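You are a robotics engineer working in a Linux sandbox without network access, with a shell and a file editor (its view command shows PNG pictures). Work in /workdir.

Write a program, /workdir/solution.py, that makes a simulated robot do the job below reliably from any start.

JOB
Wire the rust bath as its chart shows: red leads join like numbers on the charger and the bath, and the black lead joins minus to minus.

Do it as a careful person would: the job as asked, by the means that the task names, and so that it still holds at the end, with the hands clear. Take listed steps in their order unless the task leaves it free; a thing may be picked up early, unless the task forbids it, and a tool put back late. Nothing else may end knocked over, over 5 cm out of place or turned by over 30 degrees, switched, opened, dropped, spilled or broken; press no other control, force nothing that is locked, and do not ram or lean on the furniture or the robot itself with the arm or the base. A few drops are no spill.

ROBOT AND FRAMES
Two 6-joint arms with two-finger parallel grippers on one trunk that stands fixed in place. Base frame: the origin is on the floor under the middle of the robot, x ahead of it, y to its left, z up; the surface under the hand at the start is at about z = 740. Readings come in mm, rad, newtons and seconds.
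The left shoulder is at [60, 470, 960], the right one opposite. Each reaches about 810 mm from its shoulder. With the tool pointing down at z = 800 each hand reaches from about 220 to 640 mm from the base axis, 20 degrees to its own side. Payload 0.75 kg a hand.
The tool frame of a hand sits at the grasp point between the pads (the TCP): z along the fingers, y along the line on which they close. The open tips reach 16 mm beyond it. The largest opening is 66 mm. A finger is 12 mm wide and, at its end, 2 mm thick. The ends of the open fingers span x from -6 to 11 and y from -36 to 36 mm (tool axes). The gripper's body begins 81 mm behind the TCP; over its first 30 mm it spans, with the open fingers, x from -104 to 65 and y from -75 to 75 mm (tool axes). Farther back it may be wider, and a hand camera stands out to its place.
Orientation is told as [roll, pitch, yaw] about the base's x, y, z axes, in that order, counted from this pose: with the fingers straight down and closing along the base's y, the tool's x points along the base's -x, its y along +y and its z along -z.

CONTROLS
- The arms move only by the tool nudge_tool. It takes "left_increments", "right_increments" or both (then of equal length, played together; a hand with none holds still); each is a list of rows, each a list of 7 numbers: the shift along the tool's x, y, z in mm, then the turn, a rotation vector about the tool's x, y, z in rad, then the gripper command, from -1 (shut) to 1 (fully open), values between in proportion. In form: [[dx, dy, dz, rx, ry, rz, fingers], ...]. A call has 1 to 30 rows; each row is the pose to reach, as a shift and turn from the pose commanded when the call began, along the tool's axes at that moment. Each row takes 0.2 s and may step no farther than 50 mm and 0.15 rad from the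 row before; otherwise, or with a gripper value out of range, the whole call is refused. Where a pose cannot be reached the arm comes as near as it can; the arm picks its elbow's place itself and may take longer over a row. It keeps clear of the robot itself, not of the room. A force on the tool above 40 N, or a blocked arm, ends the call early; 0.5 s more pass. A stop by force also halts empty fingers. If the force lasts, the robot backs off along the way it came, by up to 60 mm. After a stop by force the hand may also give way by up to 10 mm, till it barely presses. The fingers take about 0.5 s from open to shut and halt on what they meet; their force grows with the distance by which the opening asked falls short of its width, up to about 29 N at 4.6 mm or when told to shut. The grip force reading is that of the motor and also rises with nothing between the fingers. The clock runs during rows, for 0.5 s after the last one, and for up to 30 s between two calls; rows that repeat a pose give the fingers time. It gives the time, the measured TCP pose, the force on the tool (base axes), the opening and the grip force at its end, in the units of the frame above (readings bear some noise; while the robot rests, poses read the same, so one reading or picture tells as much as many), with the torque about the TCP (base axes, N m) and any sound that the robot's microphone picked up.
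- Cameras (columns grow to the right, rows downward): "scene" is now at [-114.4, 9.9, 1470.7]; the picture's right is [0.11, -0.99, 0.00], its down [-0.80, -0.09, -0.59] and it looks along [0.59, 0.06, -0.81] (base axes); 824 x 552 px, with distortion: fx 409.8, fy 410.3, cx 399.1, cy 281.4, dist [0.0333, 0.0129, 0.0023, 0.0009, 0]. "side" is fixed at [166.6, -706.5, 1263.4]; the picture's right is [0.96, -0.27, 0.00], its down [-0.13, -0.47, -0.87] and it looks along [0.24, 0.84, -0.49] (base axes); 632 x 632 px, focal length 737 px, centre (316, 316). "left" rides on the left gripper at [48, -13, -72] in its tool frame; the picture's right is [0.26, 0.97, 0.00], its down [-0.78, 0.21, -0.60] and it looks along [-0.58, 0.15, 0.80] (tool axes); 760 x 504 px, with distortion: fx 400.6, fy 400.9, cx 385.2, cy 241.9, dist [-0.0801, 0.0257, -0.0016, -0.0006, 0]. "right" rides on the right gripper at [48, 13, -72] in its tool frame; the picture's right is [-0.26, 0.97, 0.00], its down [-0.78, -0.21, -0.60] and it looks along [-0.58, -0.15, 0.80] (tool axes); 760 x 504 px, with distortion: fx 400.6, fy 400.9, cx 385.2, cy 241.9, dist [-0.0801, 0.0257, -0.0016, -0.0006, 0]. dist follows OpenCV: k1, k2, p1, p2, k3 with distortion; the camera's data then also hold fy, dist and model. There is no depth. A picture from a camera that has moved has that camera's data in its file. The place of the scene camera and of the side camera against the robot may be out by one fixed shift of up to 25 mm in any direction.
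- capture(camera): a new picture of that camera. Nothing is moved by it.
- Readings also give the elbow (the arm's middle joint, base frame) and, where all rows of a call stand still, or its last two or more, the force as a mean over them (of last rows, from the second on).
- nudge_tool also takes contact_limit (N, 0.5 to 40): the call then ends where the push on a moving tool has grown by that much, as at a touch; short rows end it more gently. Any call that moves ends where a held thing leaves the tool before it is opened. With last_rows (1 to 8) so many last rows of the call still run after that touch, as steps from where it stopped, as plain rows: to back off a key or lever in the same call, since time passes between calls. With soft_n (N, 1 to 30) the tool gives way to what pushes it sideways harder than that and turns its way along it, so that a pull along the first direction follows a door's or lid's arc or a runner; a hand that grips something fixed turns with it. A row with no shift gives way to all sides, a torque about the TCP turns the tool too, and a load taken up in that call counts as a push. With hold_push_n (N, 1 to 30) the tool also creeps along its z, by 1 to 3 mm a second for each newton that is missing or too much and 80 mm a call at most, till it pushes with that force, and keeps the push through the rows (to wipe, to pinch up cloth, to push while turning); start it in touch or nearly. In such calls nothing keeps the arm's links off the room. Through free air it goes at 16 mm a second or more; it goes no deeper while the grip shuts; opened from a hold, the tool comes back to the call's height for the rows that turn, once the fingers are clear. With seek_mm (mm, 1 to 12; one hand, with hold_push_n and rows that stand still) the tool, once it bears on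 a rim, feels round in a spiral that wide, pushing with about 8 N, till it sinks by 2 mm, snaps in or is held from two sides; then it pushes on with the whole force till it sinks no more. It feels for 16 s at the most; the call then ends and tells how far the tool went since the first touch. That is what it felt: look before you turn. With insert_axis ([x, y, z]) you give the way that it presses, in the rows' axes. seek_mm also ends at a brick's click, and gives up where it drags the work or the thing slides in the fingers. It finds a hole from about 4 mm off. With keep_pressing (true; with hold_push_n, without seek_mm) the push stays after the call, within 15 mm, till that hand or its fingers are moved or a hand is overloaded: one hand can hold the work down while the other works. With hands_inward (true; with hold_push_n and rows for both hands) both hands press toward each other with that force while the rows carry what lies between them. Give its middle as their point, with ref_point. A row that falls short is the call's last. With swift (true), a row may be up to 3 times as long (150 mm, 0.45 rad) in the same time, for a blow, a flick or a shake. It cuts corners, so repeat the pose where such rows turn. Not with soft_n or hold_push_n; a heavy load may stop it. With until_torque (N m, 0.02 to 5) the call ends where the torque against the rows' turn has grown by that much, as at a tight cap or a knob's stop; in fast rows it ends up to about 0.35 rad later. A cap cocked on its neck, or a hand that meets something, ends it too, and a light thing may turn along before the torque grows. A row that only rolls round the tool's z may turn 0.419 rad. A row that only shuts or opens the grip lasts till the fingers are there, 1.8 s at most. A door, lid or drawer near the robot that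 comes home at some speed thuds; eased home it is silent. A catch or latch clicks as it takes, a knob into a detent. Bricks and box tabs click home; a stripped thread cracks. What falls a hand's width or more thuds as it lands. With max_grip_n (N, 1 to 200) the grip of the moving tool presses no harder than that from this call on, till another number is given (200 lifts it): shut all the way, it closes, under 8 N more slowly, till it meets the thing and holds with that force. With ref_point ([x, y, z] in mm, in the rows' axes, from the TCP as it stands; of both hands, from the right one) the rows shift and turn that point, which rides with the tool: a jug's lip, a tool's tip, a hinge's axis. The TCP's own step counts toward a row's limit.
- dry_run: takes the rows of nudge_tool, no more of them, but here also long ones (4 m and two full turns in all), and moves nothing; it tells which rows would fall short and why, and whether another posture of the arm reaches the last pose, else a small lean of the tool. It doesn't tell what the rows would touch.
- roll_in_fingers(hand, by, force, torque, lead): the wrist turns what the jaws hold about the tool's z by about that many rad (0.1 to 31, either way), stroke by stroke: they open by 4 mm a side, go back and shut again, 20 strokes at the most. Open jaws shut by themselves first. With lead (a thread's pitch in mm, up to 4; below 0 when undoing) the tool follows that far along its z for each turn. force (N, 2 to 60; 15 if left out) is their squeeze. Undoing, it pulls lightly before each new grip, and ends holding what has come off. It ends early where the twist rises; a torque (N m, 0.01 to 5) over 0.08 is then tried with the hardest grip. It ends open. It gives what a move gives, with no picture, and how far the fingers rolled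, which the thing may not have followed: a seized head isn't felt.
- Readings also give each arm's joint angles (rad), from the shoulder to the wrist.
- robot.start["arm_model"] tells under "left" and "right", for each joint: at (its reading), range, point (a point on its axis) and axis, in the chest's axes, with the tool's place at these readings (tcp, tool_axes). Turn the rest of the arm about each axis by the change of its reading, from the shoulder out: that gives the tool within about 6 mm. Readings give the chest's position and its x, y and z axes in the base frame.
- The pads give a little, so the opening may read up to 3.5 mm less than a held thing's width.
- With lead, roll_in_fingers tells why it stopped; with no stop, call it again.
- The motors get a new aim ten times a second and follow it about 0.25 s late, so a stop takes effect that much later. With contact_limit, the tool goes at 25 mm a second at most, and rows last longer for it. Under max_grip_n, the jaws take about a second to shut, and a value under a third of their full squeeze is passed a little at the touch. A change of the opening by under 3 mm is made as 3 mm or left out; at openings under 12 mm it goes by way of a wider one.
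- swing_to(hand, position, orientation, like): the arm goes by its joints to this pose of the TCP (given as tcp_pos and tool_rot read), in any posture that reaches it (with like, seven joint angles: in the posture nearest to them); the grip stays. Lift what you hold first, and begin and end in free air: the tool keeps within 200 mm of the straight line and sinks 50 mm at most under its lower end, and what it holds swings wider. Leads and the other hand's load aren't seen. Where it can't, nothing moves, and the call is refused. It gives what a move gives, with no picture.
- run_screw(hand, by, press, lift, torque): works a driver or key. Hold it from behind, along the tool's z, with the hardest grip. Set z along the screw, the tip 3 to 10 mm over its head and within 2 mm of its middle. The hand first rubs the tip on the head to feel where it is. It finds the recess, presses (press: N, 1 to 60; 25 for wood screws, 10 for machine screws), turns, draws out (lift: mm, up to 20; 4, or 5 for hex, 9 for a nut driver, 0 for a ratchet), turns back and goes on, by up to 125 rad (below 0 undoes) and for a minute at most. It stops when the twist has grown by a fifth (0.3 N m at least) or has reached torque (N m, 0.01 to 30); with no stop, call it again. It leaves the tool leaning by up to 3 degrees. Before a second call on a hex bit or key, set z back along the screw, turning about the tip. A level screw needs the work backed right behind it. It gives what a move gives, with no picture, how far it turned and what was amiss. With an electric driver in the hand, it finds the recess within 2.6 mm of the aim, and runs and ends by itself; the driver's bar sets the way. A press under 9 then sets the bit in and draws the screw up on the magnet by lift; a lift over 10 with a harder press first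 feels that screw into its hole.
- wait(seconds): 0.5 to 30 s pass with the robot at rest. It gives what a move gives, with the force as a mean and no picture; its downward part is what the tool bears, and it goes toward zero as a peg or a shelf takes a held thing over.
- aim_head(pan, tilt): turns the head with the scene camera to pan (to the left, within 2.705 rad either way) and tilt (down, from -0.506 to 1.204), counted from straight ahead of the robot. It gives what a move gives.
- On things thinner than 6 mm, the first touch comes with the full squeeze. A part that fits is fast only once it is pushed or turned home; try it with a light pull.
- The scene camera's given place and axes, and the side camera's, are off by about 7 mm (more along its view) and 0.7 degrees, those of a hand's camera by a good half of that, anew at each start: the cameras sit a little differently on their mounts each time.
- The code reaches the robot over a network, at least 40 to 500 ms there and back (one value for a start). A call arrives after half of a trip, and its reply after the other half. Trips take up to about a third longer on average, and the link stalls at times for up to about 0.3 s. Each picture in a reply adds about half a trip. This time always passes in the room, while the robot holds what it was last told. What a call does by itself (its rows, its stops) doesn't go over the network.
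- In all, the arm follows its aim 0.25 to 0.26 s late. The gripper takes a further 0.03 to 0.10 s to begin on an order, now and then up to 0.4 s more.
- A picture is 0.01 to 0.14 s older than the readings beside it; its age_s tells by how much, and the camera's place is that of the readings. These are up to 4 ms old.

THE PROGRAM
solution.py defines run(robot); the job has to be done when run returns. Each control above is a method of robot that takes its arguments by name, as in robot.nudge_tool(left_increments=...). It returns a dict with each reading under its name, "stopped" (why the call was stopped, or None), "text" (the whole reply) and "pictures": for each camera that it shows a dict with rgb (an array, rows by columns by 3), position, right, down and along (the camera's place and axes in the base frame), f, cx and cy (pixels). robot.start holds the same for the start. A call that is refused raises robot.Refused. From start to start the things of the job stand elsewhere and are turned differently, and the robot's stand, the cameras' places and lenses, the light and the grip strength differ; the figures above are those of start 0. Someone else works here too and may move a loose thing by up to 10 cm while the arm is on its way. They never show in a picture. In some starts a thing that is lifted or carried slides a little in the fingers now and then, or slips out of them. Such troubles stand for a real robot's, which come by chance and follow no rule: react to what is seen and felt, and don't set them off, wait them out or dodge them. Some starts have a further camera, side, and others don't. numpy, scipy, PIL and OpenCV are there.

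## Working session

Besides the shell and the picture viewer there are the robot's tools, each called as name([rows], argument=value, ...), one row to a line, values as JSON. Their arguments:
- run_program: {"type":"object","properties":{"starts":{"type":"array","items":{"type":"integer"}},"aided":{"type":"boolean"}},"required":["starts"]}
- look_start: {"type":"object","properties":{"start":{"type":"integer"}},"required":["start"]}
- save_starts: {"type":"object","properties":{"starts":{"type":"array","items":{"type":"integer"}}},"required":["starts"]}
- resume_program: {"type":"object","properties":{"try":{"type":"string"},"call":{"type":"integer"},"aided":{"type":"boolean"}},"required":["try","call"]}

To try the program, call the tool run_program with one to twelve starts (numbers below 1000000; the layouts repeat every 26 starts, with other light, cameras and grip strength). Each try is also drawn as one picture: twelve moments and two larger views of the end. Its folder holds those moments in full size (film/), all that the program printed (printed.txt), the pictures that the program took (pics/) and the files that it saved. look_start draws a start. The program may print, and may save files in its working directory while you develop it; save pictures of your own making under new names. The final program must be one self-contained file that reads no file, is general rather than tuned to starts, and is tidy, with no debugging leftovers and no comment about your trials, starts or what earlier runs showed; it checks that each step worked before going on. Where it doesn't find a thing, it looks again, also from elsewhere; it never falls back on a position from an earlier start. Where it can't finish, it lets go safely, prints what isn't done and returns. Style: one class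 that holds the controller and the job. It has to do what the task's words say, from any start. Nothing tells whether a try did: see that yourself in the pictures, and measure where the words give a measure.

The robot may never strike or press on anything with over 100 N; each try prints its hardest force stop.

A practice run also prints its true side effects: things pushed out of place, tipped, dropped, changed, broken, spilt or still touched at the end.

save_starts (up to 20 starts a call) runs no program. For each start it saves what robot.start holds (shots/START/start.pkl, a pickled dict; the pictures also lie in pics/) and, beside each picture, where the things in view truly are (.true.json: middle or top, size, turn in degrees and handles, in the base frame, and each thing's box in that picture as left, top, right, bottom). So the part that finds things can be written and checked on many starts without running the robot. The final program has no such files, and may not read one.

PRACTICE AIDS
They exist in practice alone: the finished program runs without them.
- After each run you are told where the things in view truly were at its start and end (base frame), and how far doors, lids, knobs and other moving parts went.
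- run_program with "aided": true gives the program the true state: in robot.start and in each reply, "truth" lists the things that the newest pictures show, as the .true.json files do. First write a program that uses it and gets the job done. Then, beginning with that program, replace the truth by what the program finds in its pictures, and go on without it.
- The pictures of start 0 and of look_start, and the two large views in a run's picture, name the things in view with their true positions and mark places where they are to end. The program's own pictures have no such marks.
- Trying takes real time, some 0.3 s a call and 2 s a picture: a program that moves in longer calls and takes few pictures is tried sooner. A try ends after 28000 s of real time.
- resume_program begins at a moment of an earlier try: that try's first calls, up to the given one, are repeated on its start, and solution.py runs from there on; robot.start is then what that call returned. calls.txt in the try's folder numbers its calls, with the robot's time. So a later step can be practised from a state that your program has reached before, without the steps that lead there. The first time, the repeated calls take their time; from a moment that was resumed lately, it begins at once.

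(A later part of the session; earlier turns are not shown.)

```bash
cd /workdir && wc -l vis.py dev.py geo.py ctl.py debug.py && cat ctl.py | sed -n 1,520p
```

```text
  326 vis.py
  135 dev.py
   75 geo.py
  998 ctl.py
  110 debug.py
 1644 total
class Mishap(Exception):
    """A step did not go as it should."""


class Wiring:
    """Joins the charger and the bath, one plug at a time, in an order that keeps the cords off the empty sockets."""

    CHARGER_ORDER = ("minus", "4", "3", "2", "1")
    BATH_ORDER = ("2", "1", "minus", "3", "4")
    SLANT = np.radians(51)
    TRIM = np.radians(45)
    SEAT = np.array([2.4, 0, 13.6])
    LOOKOUTS = np.array([(70, 20, 85, 0.6), (45, 12, 35, 0.25), (20, 8, 13, 0)])

    def __init__(self, robot):
        self.robot = robot
        self.last = robot.start
        self.shoulder = {hand: np.array(self.last["chest position"]) + np.array(self.last["chest axes"]).T
                         @ robot.start["arm_model"][hand]["point"][1] for hand in SIDES}
        self.grip = {hand: 66. for hand in SIDES}
        self.lag = {hand: np.zeros(6) for hand in SIDES}
        self.mount = {}
        for hand in SIDES:
            p, R = self.pose(hand)
            view = make_view(robot.start["pictures"][hand])
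            at, axes = R.T @ (view.p - p), R.T @ view.R
            self.mount[hand] = Bag(told_p=at, told_R=axes, p=at, R=axes, quality=0.)
        self.offset = {hand: np.zeros(3) for hand in SIDES}
        self.devices = [charger_model(), bath_model()]
        for device in self.devices:
            device.p, device.heading, device.seen_by = None, 0., {}
        self.plugs = []
        self.ghosts = []
        self.leads = {}
        self.failed = Counter()
        self.held = None
        self.scene = None
        self.table = np.zeros(CELLS.shape[:2], bool)

    # ---------------------------------------------------------------- moving

    def pose(self, hand):
        return (np.array(self.last[hand + "_tcp_pos"], float),
                Rotation.from_euler("xyz", self.last[hand + "_tool_rot"]).as_matrix() @ STRAIGHT_DOWN)

    def width(self, hand):
        return self.last[hand + "_grip_width"]

    def chain(self, hand, change=np.zeros(6)):
        """The tool's pose on the chest and its Jacobian, with the joints turned by change from their readings."""
        model, angles = self.robot.start["arm_model"][hand], self.last[hand + "_joint angles"]
        R, shift, joints = np.eye(3), np.zeros(3), []
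        for i, more in zip(JOINTS, change):
            axis, point = R @ model["axis"][i], R @ model["point"][i] + shift
            joints.append((axis, point))
            swing = turn(axis * (angles[i] + more - model["at"][i]))
            R, shift = swing @ R, swing @ (shift - point) + point
        p = R @ model["tcp"] + shift
        return p, R @ np.transpose(model["tool_axes"]), np.stack([np.r_[np.cross(axis, p - point), axis] for axis, point in joints], 1)

    def joint_step(self, hand, twist):
        """The turns of the joints that shift and turn the tool by twist."""
        p, R, _ = self.chain(hand)
        goal, step, weight = (p + twist[:3], turn(twist[3:]) @ R), np.zeros(6), np.repeat([1, 200], 3)
        for _ in range(3):
            *pose, J = self.chain(hand, step)
            J = J * weight[:, None]
            step = step + np.linalg.solve(J.T @ J + 25 * np.eye(6), J.T @ (twist_between(pose, goal) * weight))
        return step

    def send(self, hand, poses, origin=None, **options):
        """Plays poses, counted from origin, on one hand."""
        p, R = origin or self.pose(hand)
        fingers = float(np.clip(self.grip[hand] / 33 - 1, -1, 1))
        rows = [[*map(float, R.T @ (q - p)), *map(float, turn_of(R.T @ Q)), fingers] for q, Q in poses]
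        try:
            self.last = self.robot.nudge_tool(**{hand + "_increments": rows}, **options)
        except self.robot.Refused as refusal:
            raise Mishap(f"a move was refused: {refusal}")
        if self.last["stopped"]:
            self.lag[hand] = PLAY * [0, 1, 0, 0, 0, 0]
        if self.held and "snap" in self.last["text"]:
            self.held.home = True
        if self.held and self.held.hand == hand and self.width(hand) < 8 and not (self.held.stands or self.held.home):
            self.held.plug.p, self.held.plug.seen = np.r_[self.pose(hand)[0][:2], LYING], False
            self.held = None
            raise Mishap("the plug slipped out of the fingers")
        if self.last["stopped"]:
            raise Mishap(f"the {hand} arm was stopped: {self.last['stopped']}")

    def angles(self, hand, p, R):
        """Heading, lean and roll of a pose, with the heading counted round from the way the arm points."""
        heading, roll, lean = Rotation.from_matrix(R @ STRAIGHT_DOWN).as_euler("ZXY")
        arm = heading_of(p - 200 * R[:, 2] - self.shoulder[hand])
        return np.array([arm + wrapped(heading - arm), -lean, roll])

    def path(self, hand, start, goal, step):
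        """Poses from start to goal: in a straight line, or bowed toward the shoulder and upward as reach, room and cord ask."""
        a, b = self.angles(hand, *start), self.angles(hand, *goal)
        inward, far = level(heading_of(self.shoulder[hand] - (start[0] + goal[0]) / 2)), np.linalg.norm(goal[0] - start[0])

        def comfort(poses):
            return np.min([(self.ease(hand, p, R), self.room(hand, p - self.offset[hand], R, self.grip[hand]) / 100,
                            self.slack(p - self.offset[hand]) / 400) for p, R in poses], 0)

        enough, paths = np.minimum(comfort([start, goal]), 0.3) - [0.12, 0.04, 0.03], []
        for bow in sorted((x * inward + z * UP for x in (0, 30, 60, 100) for z in (0, 35, 70, 110)), key=np.linalg.norm):
            n = int(max((far + 3 * np.linalg.norm(bow)) / step, np.linalg.norm(b - a) / 0.115)) + 1
            poses = [(start[0] + k * (goal[0] - start[0]) + bow * np.sin(np.pi * k), tool_axes(*(a + k * (b - a))))
                     for k in np.arange(1, n + 1) / n]
            spare = (comfort(poses) - enough).min()
            if spare >= 0 or (far < 100 and np.linalg.norm(b - a) < 0.5):
                return poses
            paths.append((spare - np.linalg.norm(bow) / 1000, poses))
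        return max(paths, key=lambda path: path[0])[1]

    def move(self, hand, p, R, within=None, step=35.):
        """Goes straight to a pose through free air, then corrects on the readings till it is within so many mm."""
        for _ in range(6):
            poses = [self.pose(hand)] + self.path(hand, self.pose(hand), (p, R), step)
            if len(poses) <= 3:
                self.creep(hand, p, R)
            else:
                self.send(hand, poses[1:21])
                self.lag[hand] = PLAY * np.sign(self.joint_step(hand, 0.2 * twist_between(*poses[:21][-2:])))
            if len(poses) <= 21:
                break
        for _ in range(5):
            miss = twist_between(self.pose(hand), (p, R))
            if np.linalg.norm(miss[:3]) > 45 or np.linalg.norm(miss[3:]) > 0.25:
                raise Mishap(f"the {hand} arm fell short")
            if not within or np.linalg.norm(miss * [1, 1, 0.5, 100, 100, 100]) < within:
                break
            self.creep(hand, p, R)

    def creep(self, hand, p, R, free=True, push=0.):
        """A short, exact move. Each joint is told to go further by the lag of its friction, and by what it gives under
        a downward push (N) on the held pin. In free air that lag is known anew for each joint that moves."""
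        start, lag, J = self.pose(hand), self.lag[hand], self.chain(hand)[2]
        step = self.joint_step(hand, twist_between(start, (p, R)))
        way = step + self.joint_step(hand, np.r_[-2 * np.sign(push) * UP, 0, 0, 0])
        lead = np.where(np.abs(way) > 0.0008, np.sign(way) * PLAY, np.clip(lag, -PLAY, PLAY))
        if push:
            lead = lead + J.T @ np.r_[-push * UP, np.cross(R @ (self.held.p + TIP * self.held.axis), -push * UP)] / STIFFNESS
        knots = [lag, lead, lead + step]
        changes = [a + k * (b - a) for a, b in zip(knots, knots[1:])
                   for n in [int(np.linalg.norm(J @ (b - a) * np.repeat([1, 150], 3)) / (5 if push else 14)) + 1] for k in np.arange(1, n + 1) / n]
        self.send(hand, [self.chain(hand, change)[:2] for change in changes[-30:]], self.chain(hand, lag)[:2])
        moved = -self.joint_step(hand, twist_between(self.pose(hand), start))
        lag = lead + step - moved
        self.lag[hand] = np.where(np.abs(moved) > 0.0026, np.sign(moved) * PLAY, np.clip(lag, -PLAY, PLAY)) if free else lag

    def lower(self, hand, p, R, doubt):
        """Lowers the hand on the vertical through p till it rests lightly on something, which is due within doubt mm of p.

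        Returns how high above p it stands."""
        now = self.pose(hand)[0][2] - p[2]
        for height in np.arange(doubt + 4, -doubt - 5, -2.5):
            if height < now - 1:
                self.creep(hand, p + height * UP, R, free=height > doubt)
                before, now = now, self.pose(hand)[0][2] - p[2]
                if height + 2.2 < now < doubt + 1 and now > before - 1.2:
                    break
        return now

    def bear(self, hand, R, push):
        """Presses the held plug down with push (N) till it sinks no further."""
        line = self.pose(hand)[0]
        for _ in range(6):
            before = self.pose(hand)[0][2]
            self.creep(hand, np.r_[line[:2], before], R, free=False, push=push)
            if self.pose(hand)[0][2] > before - 0.7:
                break

    def set_grip(self, hand, width, force=200.):
        self.grip[hand] = width
        self.send(hand, [self.pose(hand)] * 3, max_grip_n=force)

    def park(self, hand):
        home = np.array([300., 430 * SIDES[hand], 1030])
        p, R = self.pose(hand)
        if np.linalg.norm(p - home) < 40:
            return
        try:
            if p[2] < 930:
                self.move(hand, np.r_[p[:2] - unit(p[:2] - self.shoulder[hand][:2]) * (p[0] > 380) * 30, 950], R)
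            self.grip[hand] = 66.
            self.move(hand, home, STRAIGHT_DOWN, step=45.)
        except Mishap:
            try:
                self.last = self.robot.swing_to(hand=hand, position=home.tolist(), orientation=[0., 0., 0.],
                                                like=list(self.robot.start[hand + "_joint angles"]))
            except self.robot.Refused as refusal:
                raise Mishap(f"the {hand} arm can't get clear: {refusal}")

    # ---------------------------------------------------------------- reach and room

    def ease(self, hand, p, R):
        """How far the arm stays from its limits at a pose: at least 1 when at ease, below 0 when it can't get there."""
        upper, fore = 305.9, 300.
        wrist = p - 200 * R[:, 2] - self.shoulder[hand]
        far = np.linalg.norm(wrist)
        if not 150 < far < 600:
            return -1 - abs(far - 600) / 100
        out, rise = level(heading_of(wrist)), np.arcsin(wrist[2] / far)
        shoulder = rise + np.arccos((upper ** 2 + far ** 2 - fore ** 2) / (2 * upper * far))
        slope = rise - np.arccos((fore ** 2 + far ** 2 - upper ** 2) / (2 * fore * far))
        forearm, side, z = out * np.cos(slope) + UP * np.sin(slope), np.cross(UP, out), R[:, 2]
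        hinge = unit(np.cross(forearm, z))
        bend = np.arccos(np.clip(forearm @ z, -1, 1))
        twist = np.arctan2(z @ side, z @ np.cross(side, forearm))
        spin = np.arctan2(R[:, 1] @ np.cross(z, hinge), R[:, 1] @ hinge)
        facing = wrapped(heading_of(np.cross(R[:, 1], UP)) - heading_of(wrist))
        return min((598 - far) / 40, (shoulder - 0.2) / 0.1, (bend - 0.2) / 0.25, (2.12 - bend) / 0.15,
                   (2.75 - abs(twist)) / 0.3, (2.85 - max(abs(spin), abs(facing))) / 0.3)

    def socket(self, device, name):
        return device.p + turn(UP * device.heading) @ device.sockets[name]

    def slack(self, p):
        """How much cord is to spare with the held plug at p."""
        mate = self.held and self.held.plug.mate
        return CORD - np.linalg.norm(p - (self.socket(*mate.socket) + 30 * UP if mate.socket else mate.p)) if mate else CORD

    def room(self, hand, p, R, width, but=None):
        """The gap between the gripper and the fixed or standing things, leaving aside the plug or device that it works on;
        p is in the scene camera's reckoning."""
        local, finger = gripper_points(hand, width)
        points = local @ R.T + p
        gaps = [3 * (points[~finger, 2].min() - TABLE - 7),
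                box_distance(points + self.offset[hand], np.array([-130., 0, 633]), 0, [300, 900, 200]).min() - 5]
        for device in self.devices:
            if device.p is None:
                continue
            doubt = -5 if device is but else 0.08 * np.linalg.norm(local - [0, 0, 15], axis=1)
            for x, deep, wide, top in device.solids:
                centre = device.p + x * level(device.heading) + (top - 100 - device.top) * UP
                resting = finger * any(plug is but and plug.p[2] > top for plug in self.plugs)
                gaps.append((box_distance(points, centre, device.heading, [deep, wide, 100]) - doubt + 16 * resting).min())
            gaps += [box_distance(points, self.socket(device, name) + UP * 20, 0, [7, 7, 22]).min() for name in device.filled]
            gaps.append(box_distance(points, np.array([device.p[0] + 240, 0, 850]), 0, [100, 900, 180]).min())
        for plug in self.plugs:
            if plug.socket is None and plug.seen and plug is not but and points[:, 2].min() < plug.p[2] + 33:
                gaps.append(box_distance(points, plug.p, heading_of(plug.axis), [14, 6, 6]).min() + 7)
        return min(gaps)

    def grasp(self, p, axis, slant, roll, flip=False):
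        """The pose and the opening that take a lying plug, with the fingers at slant to its axis and their tips on the table."""
        R = tool_axes(heading_of(axis) + np.pi * (not flip), slant - np.pi / 2, roll)
        width = 31 - 22 * abs(roll)
        low = -np.min(np.stack(grid((-1.6, 8.3), (-width / 2 - 2, width / 2 + 2), [15]), 1) @ R[2])
        rise = unit(UP - R[:, 1] * R[2, 1])
        return p - axis * (10 if slant < 1.1 else 2) + rise * (low - 7.5) / rise[2], R, width

    def grasp_merit(self, hand, plug, p, axis, style):
        q, R, width = self.grasp(p, axis, *style)
        merit = min(1, *(self.ease(hand, q + self.offset[hand] + UP * up, R) for up in (0, 90)))
        return min(merit, (self.room(hand, q, R, width, plug) - 2) / 12) if merit > 0 else merit

    def sure_merit(self, hand, plug, p, axis, slant, swing):
        """The merit of a grasp for plugging that still holds if the plug lies turned by swing, either way."""
        merit = 1.
        for angle in (0, swing, -swing):
            if merit > 0:
                merit = min(merit, self.grasp_merit(hand, plug, p, turn(UP * angle) @ axis, (slant, 0, False)))
        return merit

    def best_grasp(self, hand, plug, to_insert, at=None):
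        """The best way for a hand to take a plug, as it lies or at another pose, as (merit, style); merit is below 0 if
< truncated lines 277-292 >
...eading(self, hand, device, name):
        """The best side from which a hand can plug into a socket, as (merit, heading)."""
        axis = np.array([np.sin(self.SLANT), 0, np.cos(self.SLANT)])
        held = Bag(p=9 * axis + [-4, 0, 3], axis=axis)
        socket = self.socket(device, name)
        shift = device.seen_by[hand].p - device.p if hand in device.seen_by else self.offset[hand]
        ranked = []
        for heading in device.heading + np.radians(np.arange(-60, 61, 7.5)):
            poses = [self.plugging_pose(hand, socket, heading, held, *at) for at in ((0, 0, -16), (0, 6, 0), (28, 0, 0), *self.LOOKOUTS[1:])]
            merit = min(1, *(self.ease(hand, p + shift, R) for p, R in poses))
            if merit > 0:
                merit = min(merit, *((self.room(hand, p, R, 26, device) - 1) / 8 for p, R in poses))
                merit *= 1 - 0.5 * abs(heading - device.heading)
            ranked.append((merit, heading))
        return max(ranked)

    # ---------------------------------------------------------------- looking

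    def look(self, hand):
        """A picture of a hand's camera, placed by the fingers that it sees."""
        view, mount, width = make_view(self.robot.capture(camera=hand)["pictures"][hand]), self.mount[hand], self.width(hand)
        R = view.R @ mount.told_R.T
        p = view.p - R @ mount.told_p
        if mount.quality < 0.9 and width > 25:
            view.p, view.R = mount.told_p, mount.told_R
            fingers = finger_outline(width)
            fit = fit_outline(view, lambda x: placed(fingers, x[:3] + view.p - turn(x[3:]) @ view.p, turn(x[3:])),
                              [4, 4, 4, .005, .005, .005], [40, 30, 20, 10, 5, 3, 2])
            if fit.good.mean() > max(mount.quality, 0.4):
                back = turn(-fit.x[3:])
                mount.p, mount.R, mount.quality = mount.told_p - back @ fit.x[:3], back @ mount.told_R, fit.good.mean()
        view.p, view.R, view.tcp = p + R @ mount.p, R @ mount.R, p
        view.hidden = finger_mask(view, p, R, width)
        return view

    def open_table(self, eye, spots, margin=4.):
        """Which spots lie before or beside the devices, and are not covered by them as seen from eye."""
        free = spots[:, 0] < max(device.p[0] for device in self.devices) + 70
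        for device in self.devices:
            for z in np.linspace(LYING, device.top, 6):
                at = spots + (eye - spots) * (z - LYING) / (eye[2] - LYING)
                free &= box_distance(at, device.p, device.heading, [*device.half, 200]) > margin - 12 * (z > LYING)
        return free

    def find_devices(self, view):
        for device in self.devices:
            guess = (np.array([520, 50, device.top]), np.eye(3), 300) if device.p is None else (device.p, turn(UP * device.heading), 130)
            found = find_device(view, device, *guess, 0.55, [8, 8, .5, .005, .005, .08], 8)
            if found.score < 0.3:
                raise Mishap(f"the {device.name} is not in sight")
            for known in device.seen_by.values():
                known.p = known.p + found.p - device.p
            device.p, device.heading = found.p, heading_of(found.R[:, 0])

    def loose_plugs(self, view, lift, shift=np.zeros(3)):
        """The plugs that lie on the table or on the charger; shift is where the view's camera takes the scene camera's origin to be."""
        charger, eye = self.devices[0], view.p - shift
        seen = lying_plugs(view, LYING, lift, lambda spots: self.open_table(eye, spots - shift))
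        seen += lying_plugs(view, charger.top + 7.5, lift, lambda spots: box_distance(spots - shift, charger.p, charger.heading, [*charger.half, 99]) < 0)
        return [plug for plug in seen if plug.edges > 0.55 and plug.paint > 0.22]

    def looks_empty(self, device, name):
        """Whether the scene picture shows the bare device where a plug in this socket would hide it."""
        at, (colour, green, heights) = self.socket(device, name), device.behind_plug
        up, aside = grid(heights, (-3, 0, 3))
        px = project(self.scene, at + up[:, None] * UP + aside[:, None] * unit(np.cross(at - self.scene.p, UP)))
        return sample(self.scene.paint, colour, px).mean() > 0.85 and sample(self.scene.edge, GREEN, px).mean() > green

    def survey(self):
        """With the hands out of the way, finds the devices and the loose plugs, and checks the plugged ones."""
        for hand in sorted(SIDES, key=lambda hand: self.pose(hand)[0][2]):
            self.park(hand)
        if self.scene is None:
            self.last = self.robot.aim_head(pan=0.1, tilt=0.9)
        self.scene = make_view(self.robot.capture(camera="scene")["pictures"]["scene"])
        self.find_devices(self.scene)
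        seen = [fit for fit in self.loose_plugs(self.scene, 0.5) if all(np.linalg.norm(fit.p - p) > 12 for p in self.ghosts) or fit.edges > 0.85]
        for plug in self.plugs:
            plug.seen = False
            surplus = (sum(fit.colour == plug.colour and fit.edges > 0.7 and fit.paint > 0.4 for fit in seen)
                       - sum(other.colour == plug.colour and other.socket is None for other in self.plugs))
            if plug.socket and surplus > 0 and self.looks_empty(*plug.socket):
                print(f"the plug is out of socket {plug.socket[1]} of the {plug.socket[0].name}")
                del plug.socket[0].filled[plug.socket[1]]
                plug.p, plug.socket, plug.stirred = self.socket(*plug.socket), None, True
        self.follow(seen)
        self.table |= self.spanned()

    def spanned(self):
        """The cells between the things that stand and lie on the table."""
        points = [device.p + turn(UP * device.heading) @ [0, side * device.half[1], 0] for device in self.devices for side in (1, -1)]
        points += [plug.p + s * plug.axis for plug in self.plugs if plug.socket is None and plug.seen for s in (-24, 30)]
        hull = cv2.convexHull(np.stack(cell_of(np.array(points))[::-1], 1).astype(np.int32))
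        return cv2.fillConvexPoly(np.zeros(self.table.shape, np.uint8), hull, 1).astype(bool)

    def follow(self, seen):
        """Matches the plugs in a picture to those that are missing, which stay about where they were unless their lead was
        handled; the rest are new."""
        loose = [plug for plug in self.plugs if plug.socket is None and not plug.seen]
        cost = np.array([[(np.sqrt(np.linalg.norm(a.p - b.p)) + 3 * (1 - a.axis @ b.axis)) * (0.4 if a.stirred else 1)
                          + 1000 * (a.colour != b.colour) - 8 * b.edges - 6 * (a.stirred or not a.missed) for b in seen]
                         for a in loose]).reshape(len(loose), len(seen))
        new = set(range(len(seen)))
        for i, j in zip(*linear_sum_assignment(np.minimum(cost, 0))):
            if cost[i, j] < 0:
                plug, fit = loose[i], seen[j]
                plug.sure &= not plug.stirred and fit.edges < 0.8 and np.linalg.norm(plug.p - fit.p) < 50
                if not plug.sure:
                    plug.p, plug.axis = fit.p, flat(fit.axis)
                plug.seen, plug.stirred = True, False
                new.remove(j)
        for plug in loose:
            plug.missed = not plug.seen
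        for plug in (seen[j] for j in new):
            if sum(known.colour == plug.colour for known in self.plugs if known.mate) < (8 if plug.colour == RED else 2):
                self.plugs.append(Bag(p=plug.p, axis=flat(plug.axis), colour=plug.colour, seen=True, missed=False, stirred=False,
                                      sure=False, mate=None, socket=None, tried=[], laid=[]))
        self.pair()
        if sum(plug.mate is not None for plug in self.plugs) == 10:
            self.plugs = [plug for plug in self.plugs if plug.mate]

    def pair(self):
        """Finds out which plugs are the two ends of one lead, which lies stretched across the table, by following the cords."""
        for colour in (RED, DARK):
            single = [plug for plug in self.plugs if plug.mate is None and plug.colour == colour and plug.seen]
            left = [i for i, plug in enumerate(single) if plug.axis[1] > 0]
            right = [i for i, plug in enumerate(single) if plug.axis[1] <= 0]
            if not left or not right:
                continue
            length = cord_lengths(self.scene, np.array([plug.p - 28 * plug.axis for plug in single]), colour)
            spans = np.array([[single[i].p - single[j].p for j in right] for i in left])
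            fits = (np.abs(spans[..., 0]) < 200) & (380 < spans[..., 1]) & (spans[..., 1] < 590)
            for i, j in zip(*linear_sum_assignment(length[left][:, right] + 0.03 * spans[..., 0] ** 2 + 1e6 * ~fits)):
                if fits[i, j]:
                    single[left[i]].mate, single[right[j]].mate = single[right[j]], single[left[i]]

    def match(self, hand, seen):
        """Tells which of the known plugs each one in a hand's picture is (or None), by the pattern that they make."""
        known = [plug for plug in self.plugs if plug.socket is None and plug.seen]
        trust = np.array([plug.edges * ramp(np.linalg.norm((plug.p - self.pose(hand)[0])[:2]), 240, 120) for plug in seen])
        best = (0., [None] * len(seen))
        for shift in [a.p - b.p for a in seen for b in known if a.colour == b.colour]:
            off = np.linalg.norm((shift - self.offset[hand])[:2])
            gaps = np.array([[np.linalg.norm((a.p - b.p - shift)[:2]) + 99 * (a.colour != b.colour) + 20 * (1 - a.axis @ b.axis)
                              for b in known] for a in seen])
            merit = trust @ np.maximum(1 - gaps.min(1) / 18, 0) + 0.8 - off / 40
            if off < 60 and merit > best[0]:
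                best = (merit, [known[gap.argmin()] if gap.min() < 14 else None for gap in gaps])
        return best[1]

    def spot(self, hand, plug):
        """Finds a plug in the picture of a hand above it."""
        seen = [other for other in lying_plugs(self.look(hand), plug.p[2]) if other.edges > 0.5 and other.paint > 0.15]
        matches = self.match(hand, seen)
        for other, known in zip(seen, matches):
            if known is plug:
                return other
        for other, known in zip(seen, matches):
            at = np.r_[(other.p - self.offset[hand])[:2], plug.p[2]]
            if known is None and other.colour == plug.colour and other.edges > 0.62 and np.linalg.norm(at - plug.p) < 50:
                plug.p, plug.axis, plug.sure = at, flat(other.axis), True
                raise Mishap("the plug lies otherwise than it seemed")
        plug.sure = False
        self.ghosts.append(plug.p)
        raise Mishap("the plug is not where it was")

    def viewpoint(self, spot):
        """The merit, the hand and the pose for a look at a spot of the table from nearly straight above."""
        views = []
        for hand in SIDES:
            for aside, lean in zip(*grid(np.arange(-1.5, 1.6, 0.5), (-0.45, -0.2, 0.05))):
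                R = tool_axes(heading_of(spot - self.shoulder[hand]) + aside, lean)
                p = spot - R @ [-72, 0, 190]
                merit = min(1, self.ease(hand, p + self.offset[hand], R), (self.room(hand, p, R, 66) - 25) / 20)
                views.append((merit * (0.5 - lean - 0.15 * abs(aside)), hand, p + self.offset[hand], R))
        return max(views, key=lambda view: view[0])

    def search(self, near, found):
        """Looks over the table with the hands' cameras, from near outward, till found() holds."""
        middle = np.mean([device.p for device in self.devices], 0)
        spots = np.stack(grid((200, middle[0] - 150, middle[0]), middle[1] + np.arange(-300, 301, 200), [LYING]), 1)
        for spot in [np.r_[near[:2], LYING], *sorted(spots, key=lambda spot: np.linalg.norm(spot - near))]:
            merit, hand, p, R = self.viewpoint(spot)
            if merit <= 0:
                continue
            self.park(next(other for other in SIDES if other != hand))
            self.move(hand, np.r_[p[:2], max(p[2], 980)], R)
            self.move(hand, p, R)
            seen = self.loose_plugs(self.look(hand), 6., self.offset[hand])
            new = [plug for plug, known in zip(seen, self.match(hand, seen)) if known is None]
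            for plug in new:
                plug.p = np.r_[(plug.p - self.offset[hand])[:2], LYING if plug.p[2] < 790 else self.devices[0].top + 7.5]
            self.follow(new)
            if found():
                return self.park(hand)
        self.ghosts = []
        raise Mishap("a plug is nowhere to be seen")

    def gauge(self, view, anew=False):
        """Measures how the plug sits in the fingers, and hides it in the view."""
        held, mount, colour = self.held, self.mount[self.held.hand], self.held.plug.colour
        own = Bag(**{**vars(view), "p": mount.p, "R": mount.R, "edge": view.hue})
        own.hidden = finger_mask(own, np.zeros(3), np.eye(3), self.width(held.hand) + 1, [-SIDES[held.hand]])
        best = fit_held(own, held.p, held.axis, colour)
        if anew or best.ends < 0.7:
            moved = fit_held(own, held.p * [1, 0, 1], unit(held.axis * [1, 0, 1]), colour, search=True)
            if moved.match > best.match + (-0.05 if anew or best.match < 0.38 else 0.12):
                best = moved
        if best.match < 0.38:
            raise Mishap("the plug does not sit well in the fingers")
        held.p, held.axis = best.p, best.axis
        outline = project(own, plug_outline(own.p, held.p, held.axis, colour)[:, :3])
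        view.hidden |= cv2.fillConvexPoly(np.zeros(view.hidden.shape, np.uint8), cv2.convexHull(outline.round().astype(np.int32)), 1).astype(bool)

    def lift(self, p):
        """Lifts the held plug off the table and measures how it sits."""
        hand = self.held.hand
        self.move(hand, p, self.pose(hand)[1], step=25.)
        self.gauge(self.look(hand), anew=True)

    def sight(self, hand, device, name, *spans):
        """Finds a device in a hand's picture, within the least of these spans (mm) that holds it. Its top is level, which
        tells how the hand truly stands. Notes any cord at the socket, and tells whether it saw the device."""
        view = self.look(hand)
        self.gauge(view)
        known = self.belief(hand, device)
        view.p, view.R = view.tcp + known.tilt @ (view.p - view.tcp), known.tilt @ view.R
        upright, fits = turn(UP * device.heading), []
        for span, lift in [(span, 0) for span in spans] + [(spans[-1], lift * min(1, spans[-1] / 15)) for lift in (7, -7)]:
            spread = np.repeat([10, .06], 3) * min(1, span / 25)
            fits.append(find_device(view, device, known.p + lift * UP, upright, span, 0.15 * (span > 20), spread, min(6., 1 + span / 5), view.tcp))
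            if fits[-1].score > 0.45:
                break
        found = max(fits, key=lambda fit: fit.score)
        if found.score < 0.3 and found.discs[name] < 14:
            return False
```

```bash
cd /workdir && sed -n 274,294p ctl.py; echo ......; sed -n 520,800p ctl.py
```

```text
                for style in [(slant, roll, False), (slant, roll, True)][:2 - to_insert]]
        if to_insert:
            ways.append((self.sure_merit(hand, plug, p, axis, self.SLANT, 0.12), (self.SLANT, 0, False)))
        return max((merit * 0.4 ** plug.tried.count((hand, style)), style) for merit, style in ways)

    def plugging_pose(self, hand, socket, heading, held, back=0., aside=0., up=0., lean=0.):
        """The pose that holds the tip of the pin so far before a socket, to the hand's own side of it and above it."""
        R, left = tool_axes(heading, self.SLANT), np.cross(UP, level(heading))
        R = turn(left * lean) @ aligning(R @ held.axis, -UP) @ R
        return socket - back * level(heading) + aside * SIDES[hand] * left + up * UP - R @ (held.p + TIP * held.axis), R

    def best_heading(self, hand, device, name):
        """The best side from which a hand can plug into a socket, as (merit, heading)."""
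        axis = np.array([np.sin(self.SLANT), 0, np.cos(self.SLANT)])
        held = Bag(p=9 * axis + [-4, 0, 3], axis=axis)
        socket = self.socket(device, name)
        shift = device.seen_by[hand].p - device.p if hand in device.seen_by else self.offset[hand]
        ranked = []
        for heading in device.heading + np.radians(np.arange(-60, 61, 7.5)):
            poses = [self.plugging_pose(hand, socket, heading, held, *at) for at in ((0, 0, -16), (0, 6, 0), (28, 0, 0), *self.LOOKOUTS[1:])]
            merit = min(1, *(self.ease(hand, p + shift, R) for p, R in poses))
......
            return False
        wrong = upright @ found.R.T
        device.seen_by[hand] = Bag(p=view.tcp + wrong @ (found.p - view.tcp), tilt=wrong @ known.tilt)
        self.held.hindered |= spans[-1] < 50 and cord_near(view, device, name, found.p, found.R)
        return True

    def belief(self, hand, device):
        """Where a device stands by a hand's readings, and the turn that takes the read axes of its tool to the true ones."""
        return device.seen_by.get(hand) or Bag(p=device.p + self.offset[hand], tilt=np.eye(3))

    # ---------------------------------------------------------------- handling

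    def home_in(self, hand, plug, style):
        """Brings the open fingers close over a lying plug by sight. Returns the plug as the hand sees it."""
        q, R, width = self.grasp(plug.p + self.offset[hand], plug.axis, *style)
        self.grip[hand] = 66.
        self.move(hand, q + UP * 150 - 30 * level(heading_of(q - self.shoulder[hand])), R)
        self.move(hand, q + UP * 90 + 30 * (style[0] - self.SLANT) * flat(R[:, 0]), R)
        seen = self.spot(hand, plug)
        self.grip[hand] = width
        for height in (40, 17, 17, 17):
            q, R, _ = self.grasp(seen.p, flat(seen.axis), *style)
            if self.ease(hand, q, R) < -0.2:
                raise Mishap("the plug lies turned out of reach")
            self.move(hand, q + UP * height, R, within=2.)
            view = self.look(hand)
            fits = lying_plugs(view, seen.p[2], allowed=lambda spots: np.linalg.norm(spots - seen.p, axis=1) < 30)
            fits = [fit for fit in fits if fit.colour == plug.colour and np.linalg.norm(fit.p - seen.p) < 18 and fit.axis @ seen.axis > 0.7]
            seen = max(fits + [fit_resting(view, seen.p, seen.axis, plug.colour, 6.)], key=lambda fit: fit.edges)
            if seen.edges < 0.45:
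                raise Mishap("the plug is no longer under the hand")
            q, R, _ = self.grasp(seen.p, flat(seen.axis), *style)
            if height < 20 and np.linalg.norm((q - self.pose(hand)[0])[:2]) < 2.5:
                break
        for other in SIDES:
            if other == hand or not self.offset[other].any():
                self.offset[other] = (seen.p - plug.p) * [1, 1, 0]
        return seen

    def close_on(self, hand, seen, along, style, shallow):
        """Feels for the table and closes on a plug so far from its middle; a shallow grip leaves the plug room to turn past
        the fingertips. Tells whether the fingers hold the plug and nothing else."""
        axis, usual = flat(seen.axis), 1.7 if seen.colour == RED else 4.8
        q, R, width = self.grasp(seen.p + along * axis, axis, *style)
        if along:
            self.move(hand, self.pose(hand)[0] + 16 * UP, R)
            self.move(hand, q + 17 * UP, R, within=2.)
        contact = self.lower(hand, q, R, 6)
        if contact > 11:
            return False
        centre, pin = R.T @ (seen.p - q), R.T @ axis
        rise = 10.7 - centre[2] - (3 - centre[0]) * pin[2] / pin[0]
        self.creep(hand, *self.pose(hand), free=False)
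        if shallow and rise > 1.5:
            for height in (12, 6, 3, 0):
                self.creep(hand, q + (np.clip(contact, usual - 1, usual + 1.5) + rise + height) * UP, R)
        self.set_grip(hand, 0.)
        if 11 < self.width(hand) < 16:
            return True
        self.set_grip(hand, width)
        return False

    def take(self, hand, plug, to_insert):
        """Takes a lying plug by the middle or, where something lies against it there, nearer to one of its ends."""
        _, style = self.best_grasp(hand, plug, to_insert)
        plug.tried.append((hand, style))
        seen = self.home_in(hand, plug, style)
        plug.stirred = plug.mate.stirred = True
        if not any(self.close_on(hand, seen, along, style, to_insert and style[0] > self.SLANT and not along) for along in (0, 7, -6)):
            raise Mishap("the fingers did not close on the plug")
        q, R = self.pose(hand)
        self.held = Bag(hand=hand, plug=plug, p=R.T @ (seen.p - q) * [1, 0, 1], axis=unit(R.T @ seen.axis * [1, 0, 1]), style=style,
                        stands=None, home=False, hindered=False)
        self.lift(q + UP * 85 - 15 * flat(seen.axis))
        plug.tried = []

    def hover(self, p, axis, style, height):
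        """Brings the held plug so high over a spot of the table. Returns the pose in which it would lie there."""
        hand = self.held.hand
        q, R, _ = self.grasp(p + self.offset[hand], axis, *style)
        here = self.pose(hand)[0]
        if here[2] > q[2] + 120:
            self.move(hand, np.r_[q[:2] - 30 * unit(q[:2] - self.shoulder[hand][:2]), min(here[2], 930)], R)
        self.move(hand, q + UP * 70 - 20 * axis, R)
        self.move(hand, q + UP * height, R, within=4.)
        return q, R

    def lay(self, p, axis, doubt):
        held, hand = self.held, self.held.hand
        q, R = self.hover(p, axis, (held.style[0], 0, held.style[2]), doubt + 13)
        self.lower(hand, q, R, doubt)
        held.plug.p, held.plug.axis = p, axis
        held.plug.laid.append((p, axis))
        self.held = None
        self.set_grip(hand, 30.)
        self.move(hand, self.pose(hand)[0] + UP * 60, R)

    def misfit(self):
        """How far the held plug is from its slant, and from its place along its own axis, for plugging; up to 1 will do."""
        slant = np.arctan2(self.held.axis[0], self.held.axis[2])
        along = self.held.p @ [np.sin(self.SLANT), 0, np.cos(self.SLANT)]
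        return abs(slant - self.SLANT) / 0.19, abs(along - 11.5) / 6.5

    def trim(self):
        """Gives the held plug its slant for plugging: pressed flat on the table in a light grip, it turns between the pads."""
        held, hand = self.held, self.held.hand
        for _ in range(2):
            slant, along = self.misfit()
            if slant <= 1 or along > 1.3:
                break
            held.style = (self.TRIM, 0, False)
            _, p, axis = self.better_place(held.plug, None, {hand: (1, held.style)})
            held.plug.laid.append((p, axis))
            q, R = self.hover(p, axis, held.style, 30)
            self.set_grip(hand, 0., 5.)
            self.lower(hand, q, R, 11)
            self.bear(hand, R, 5.)
            self.creep(hand, *self.pose(hand), free=False)
            held.axis = unit(held.axis + 2 * R.T @ axis)
            self.set_grip(hand, 0.)
            self.lift(self.pose(hand)[0] + UP * 70)
        if max(self.misfit()) > 1:
            raise Mishap("the plug does not take its place in the fingers")

    def rake(self, plug):
        """Draws a plug out with the fingertips from where it lies too close to something to be gripped."""
        ways = []
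        for heading in heading_of(plug.axis) + np.array([1.1, 1.57, 2.04, -1.1, -1.57, -2.04]):
            out = -level(heading)
            gain, far = max((min(0.5, max(self.best_grasp(hand, plug, False, (plug.p + far * out, plug.axis))[0] for hand in SIDES)) - far / 400, far)
                            for far in (20, 35, 50, 70))
            if gain <= 0:
                continue
            for hand in SIDES:
                for lean, beyond in zip(*grid((0.15, 0.3, 0.45, 0.6), (16, 11, 6))):
                    R = tool_axes(heading, lean)
                    grasp = -beyond * out - 7 * UP - R @ CORNER
                    ease = min(self.ease(hand, plug.p + self.offset[hand] + grasp + more, R) for more in (0, far * out, 60 * (out + UP)))
                    merit = min(1, ease, (self.room(hand, plug.p + grasp, R, 12, plug) + 1) / 5)
                    ways.append((merit * (gain + beyond / 16 - 0.4 * lean + 0.2 * abs(np.cross(out, plug.axis)[2])), hand, grasp, R, out, far + beyond - 7))
        merit, hand, grasp, R, out, far = max(ways, key=lambda way: way[0], default=(0,) * 6)
        if merit <= 0:
            raise Mishap("the plug is out of the hands' reach")
        for height in (130, 60):
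            self.move(hand, plug.p + self.offset[hand] + grasp + 60 * out + height * UP, R, within=8.)
        q = self.spot(hand, plug).p * [1, 1, 0] + plug.p[2] * UP + grasp
        self.grip[hand] = 12.
        self.move(hand, q + 26 * UP, R, within=2.)
        q = q + (self.lower(hand, q, R, 12) + 1) * UP
        plug.stirred = True
        for part in np.linspace(0, far, int(far / 12) + 2)[1:]:
            self.creep(hand, q + part * out, R)
        self.move(hand, q + far * out + 70 * UP, R)
        plug.p, plug.tried = plug.p + (far - 7) * out, []

    def aim(self, device, name, heading, *offsets):
        """The pose to ask of the holding hand so that the pin truly stands at these offsets from a socket."""
        if max(self.misfit()) > 1.6:
            raise Mishap("the plug has turned in the fingers")
        known = self.belief(self.held.hand, device)
        p, R = self.plugging_pose(self.held.hand, self.socket(device, name) + known.p - device.p, heading, self.held, *offsets)
        return p, known.tilt.T @ R

    def approach(self, device, name, heading):
        """Brings the pin close to a socket by sight, and starts again from further off where it loses sight of it."""
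        hand = self.held.hand
        lookouts = self.LOOKOUTS.copy()
        while lookouts[0, 0] < 170 and self.ease(hand, *self.aim(device, name, heading, *lookouts[0])) < 0.4:
            lookouts[0] += (12, 0, -2, -0.02)
        p, R = self.aim(device, name, heading, *lookouts[0])
        before = [p + [-back, 0, -10] for back in (40, 20)]
        self.move(hand, next((q for q in before if self.ease(hand, q, R) > 0.3), p), R)
        for again in range(3):
            for offsets, within, spans in zip(lookouts, (12., 5., 2.5), ((110,), (18, 30), (6, 15))):
                self.move(hand, *self.aim(device, name, heading, *(offsets + again * np.array([12, -4, 3, 0]))), within=within)
                if not self.sight(hand, device, name, *spans):
                    break
            else:
                return
            device.seen_by.pop(hand, None)
        raise Mishap(f"the {hand} hand does not see the {device.name}")

    def alight(self, device, name, heading, aside, drift=np.zeros(3)):
        """Sets the pin down lightly, so far beside a socket, allowing for the drift of the arm. Returns the pose aimed at."""
        hand = self.held.hand
        p, R = self.aim(device, name, heading, 0, aside)
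        if self.pose(hand)[0][2] < p[2] + 5:
            self.creep(hand, np.r_[self.pose(hand)[0][:2], p[2] + 9], R)
        self.move(hand, p - drift + 9 * UP, R, within=2.5)
        self.lower(hand, p - drift, R, 2)
        return p, R

    def sweep(self, device, name, heading, way):
        """Runs the pin round a socket, one way (1) or the other (-1), to push any cord clear."""
        hand = self.held.hand
        for angle in way * np.radians(np.arange(0, 391, 30)):
            p, R = self.aim(device, name, heading, 10.5 * np.sin(angle), 10.5 * np.cos(angle))
            self.creep(hand, np.r_[p[:2], max(self.pose(hand)[0][2], p[2])], R, free=False, push=1.)
        self.held.hindered = False

    def sound(self, device, name, sunk=0.):
        """With the pin pressed on a device's top, or sunk so far into it, learns how far it is from the camera, which a
        picture tells only roughly."""
        held, hand = self.held, self.held.hand
        self.sight(hand, device, name, 2, 6)
        (p, R), known = self.pose(hand), self.belief(hand, device)
        ball, R = held.p + (TIP - PIN) * held.axis, known.tilt @ R
        ray = unit(ball - self.mount[hand].p)
        further = (known.p[2] + PIN - sunk - (p + R @ ball)[2]) / (R @ ray)[2]
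        held.hindered |= further > 5
        held.p = held.p + ray * np.clip(further, -6, 3) * (further <= 5)

    def touch(self, device, name, heading):
        """Sets the pin down beside the hole and sounds it there."""
        self.bear(self.held.hand, self.alight(device, name, heading, 6.5)[1], 3.5)
        self.sound(device, name)

    def press(self, top):
        """Pushes the held plug down ever harder from where its pin has come to rest, twisting it to and fro once it is in the
        hole, and easing off if the hand wanders; top is the hand's height with the pin's tip at the rim. Returns the depth."""
        hand, tip, force = self.held.hand, self.held.p + TIP * self.held.axis, 5.
        p, R = self.pose(hand)
        line, depth = p + R @ tip, top - p[2]
        for side in (1, -1) * 12:
            (p, Q), home = self.pose(hand), self.held.home
            at = p + Q @ tip
            line = at if depth < 5 else line
            Q = turn(UP * 0.07 * side * (depth > 5 and not home)) @ R
            self.creep(hand, np.r_[line[:2], at[2]] - Q @ tip, Q, free=False, push=force)
            p, Q = self.pose(hand)
            before, depth = depth, top - p[2]
            force += 2.5 * (depth < before + 1.5 and not self.held.home)
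            if depth > 8:
                self.held.stands = (np.r_[line[:2], top + (R @ tip)[2] + TIP - 11.5], R)
            if (home or force > (21 if depth > 3.5 else 10) or np.linalg.norm(self.last[hand + "_force"]) > 34
                    or np.linalg.norm((p + Q @ tip - line)[:2]) > 6 or depth > 19):
                break
        self.creep(hand, *self.pose(hand), free=False)
        return depth

    def upright(self, device):
        """Whether the held plug stands upright, as it does in a socket; else it has only tipped over in the fingers."""
        held, hand = self.held, self.held.hand
        stands, held.stands = held.stands, None
        self.gauge(self.look(hand), anew=True)
        if (self.belief(hand, device).tilt @ self.pose(hand)[1] @ held.axis)[2] < -np.cos(0.2):
            held.stands = stands
        return held.stands is not None

    def shove(self):
        """Pushes a plug that stands in its socket home with the fingertips on its shoulder, for it would slide between the pads."""
        held, hand = self.held, self.held.hand
        centre, R = held.stands
        self.set_grip(hand, 22.)
        self.move(hand, centre + (BODY + 4.5) * UP + 3 * flat(R[:, 2]) - R @ CORNER, R, within=1.5)
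        self.set_grip(hand, 0., 5.)
        line = self.pose(hand)[0]
        for push in (4, 8, 8, 14, 20, 25, 29, 32):
            if not held.home and np.linalg.norm(self.last[hand + "_force"]) < 34:
                self.creep(hand, np.r_[line[:2], self.pose(hand)[0][2]], R, free=False, push=push)
        self.creep(hand, *self.pose(hand), free=False)

    def pull_out(self):
        """Lifts the held plug off a device, twisting it out of the socket if need be."""
        held, hand = self.held, self.held.hand
        if held.stands:
            centre, R = held.stands
            self.set_grip(hand, 22.)
            self.move(hand, centre - R @ self.SEAT, R, within=1.5)
            held.p, held.stands = self.SEAT, None
            self.set_grip(hand, 0.)
        start, R = self.pose(hand)
        for i, pull in enumerate(range(2, 28, 3)):
            Q = turn(UP * 0.07 * (-1) ** i) @ R
            self.creep(hand, np.r_[start[:2], self.pose(hand)[0][2] + 4] + (R - Q) @ held.p, Q, free=False, push=-pull)
            if self.pose(hand)[0][2] > start[2] + 18:
                break
        self.creep(hand, self.pose(hand)[0], R, free=False)
        held.home = False

    def find_hole(self, device, name, heading, drift):
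```

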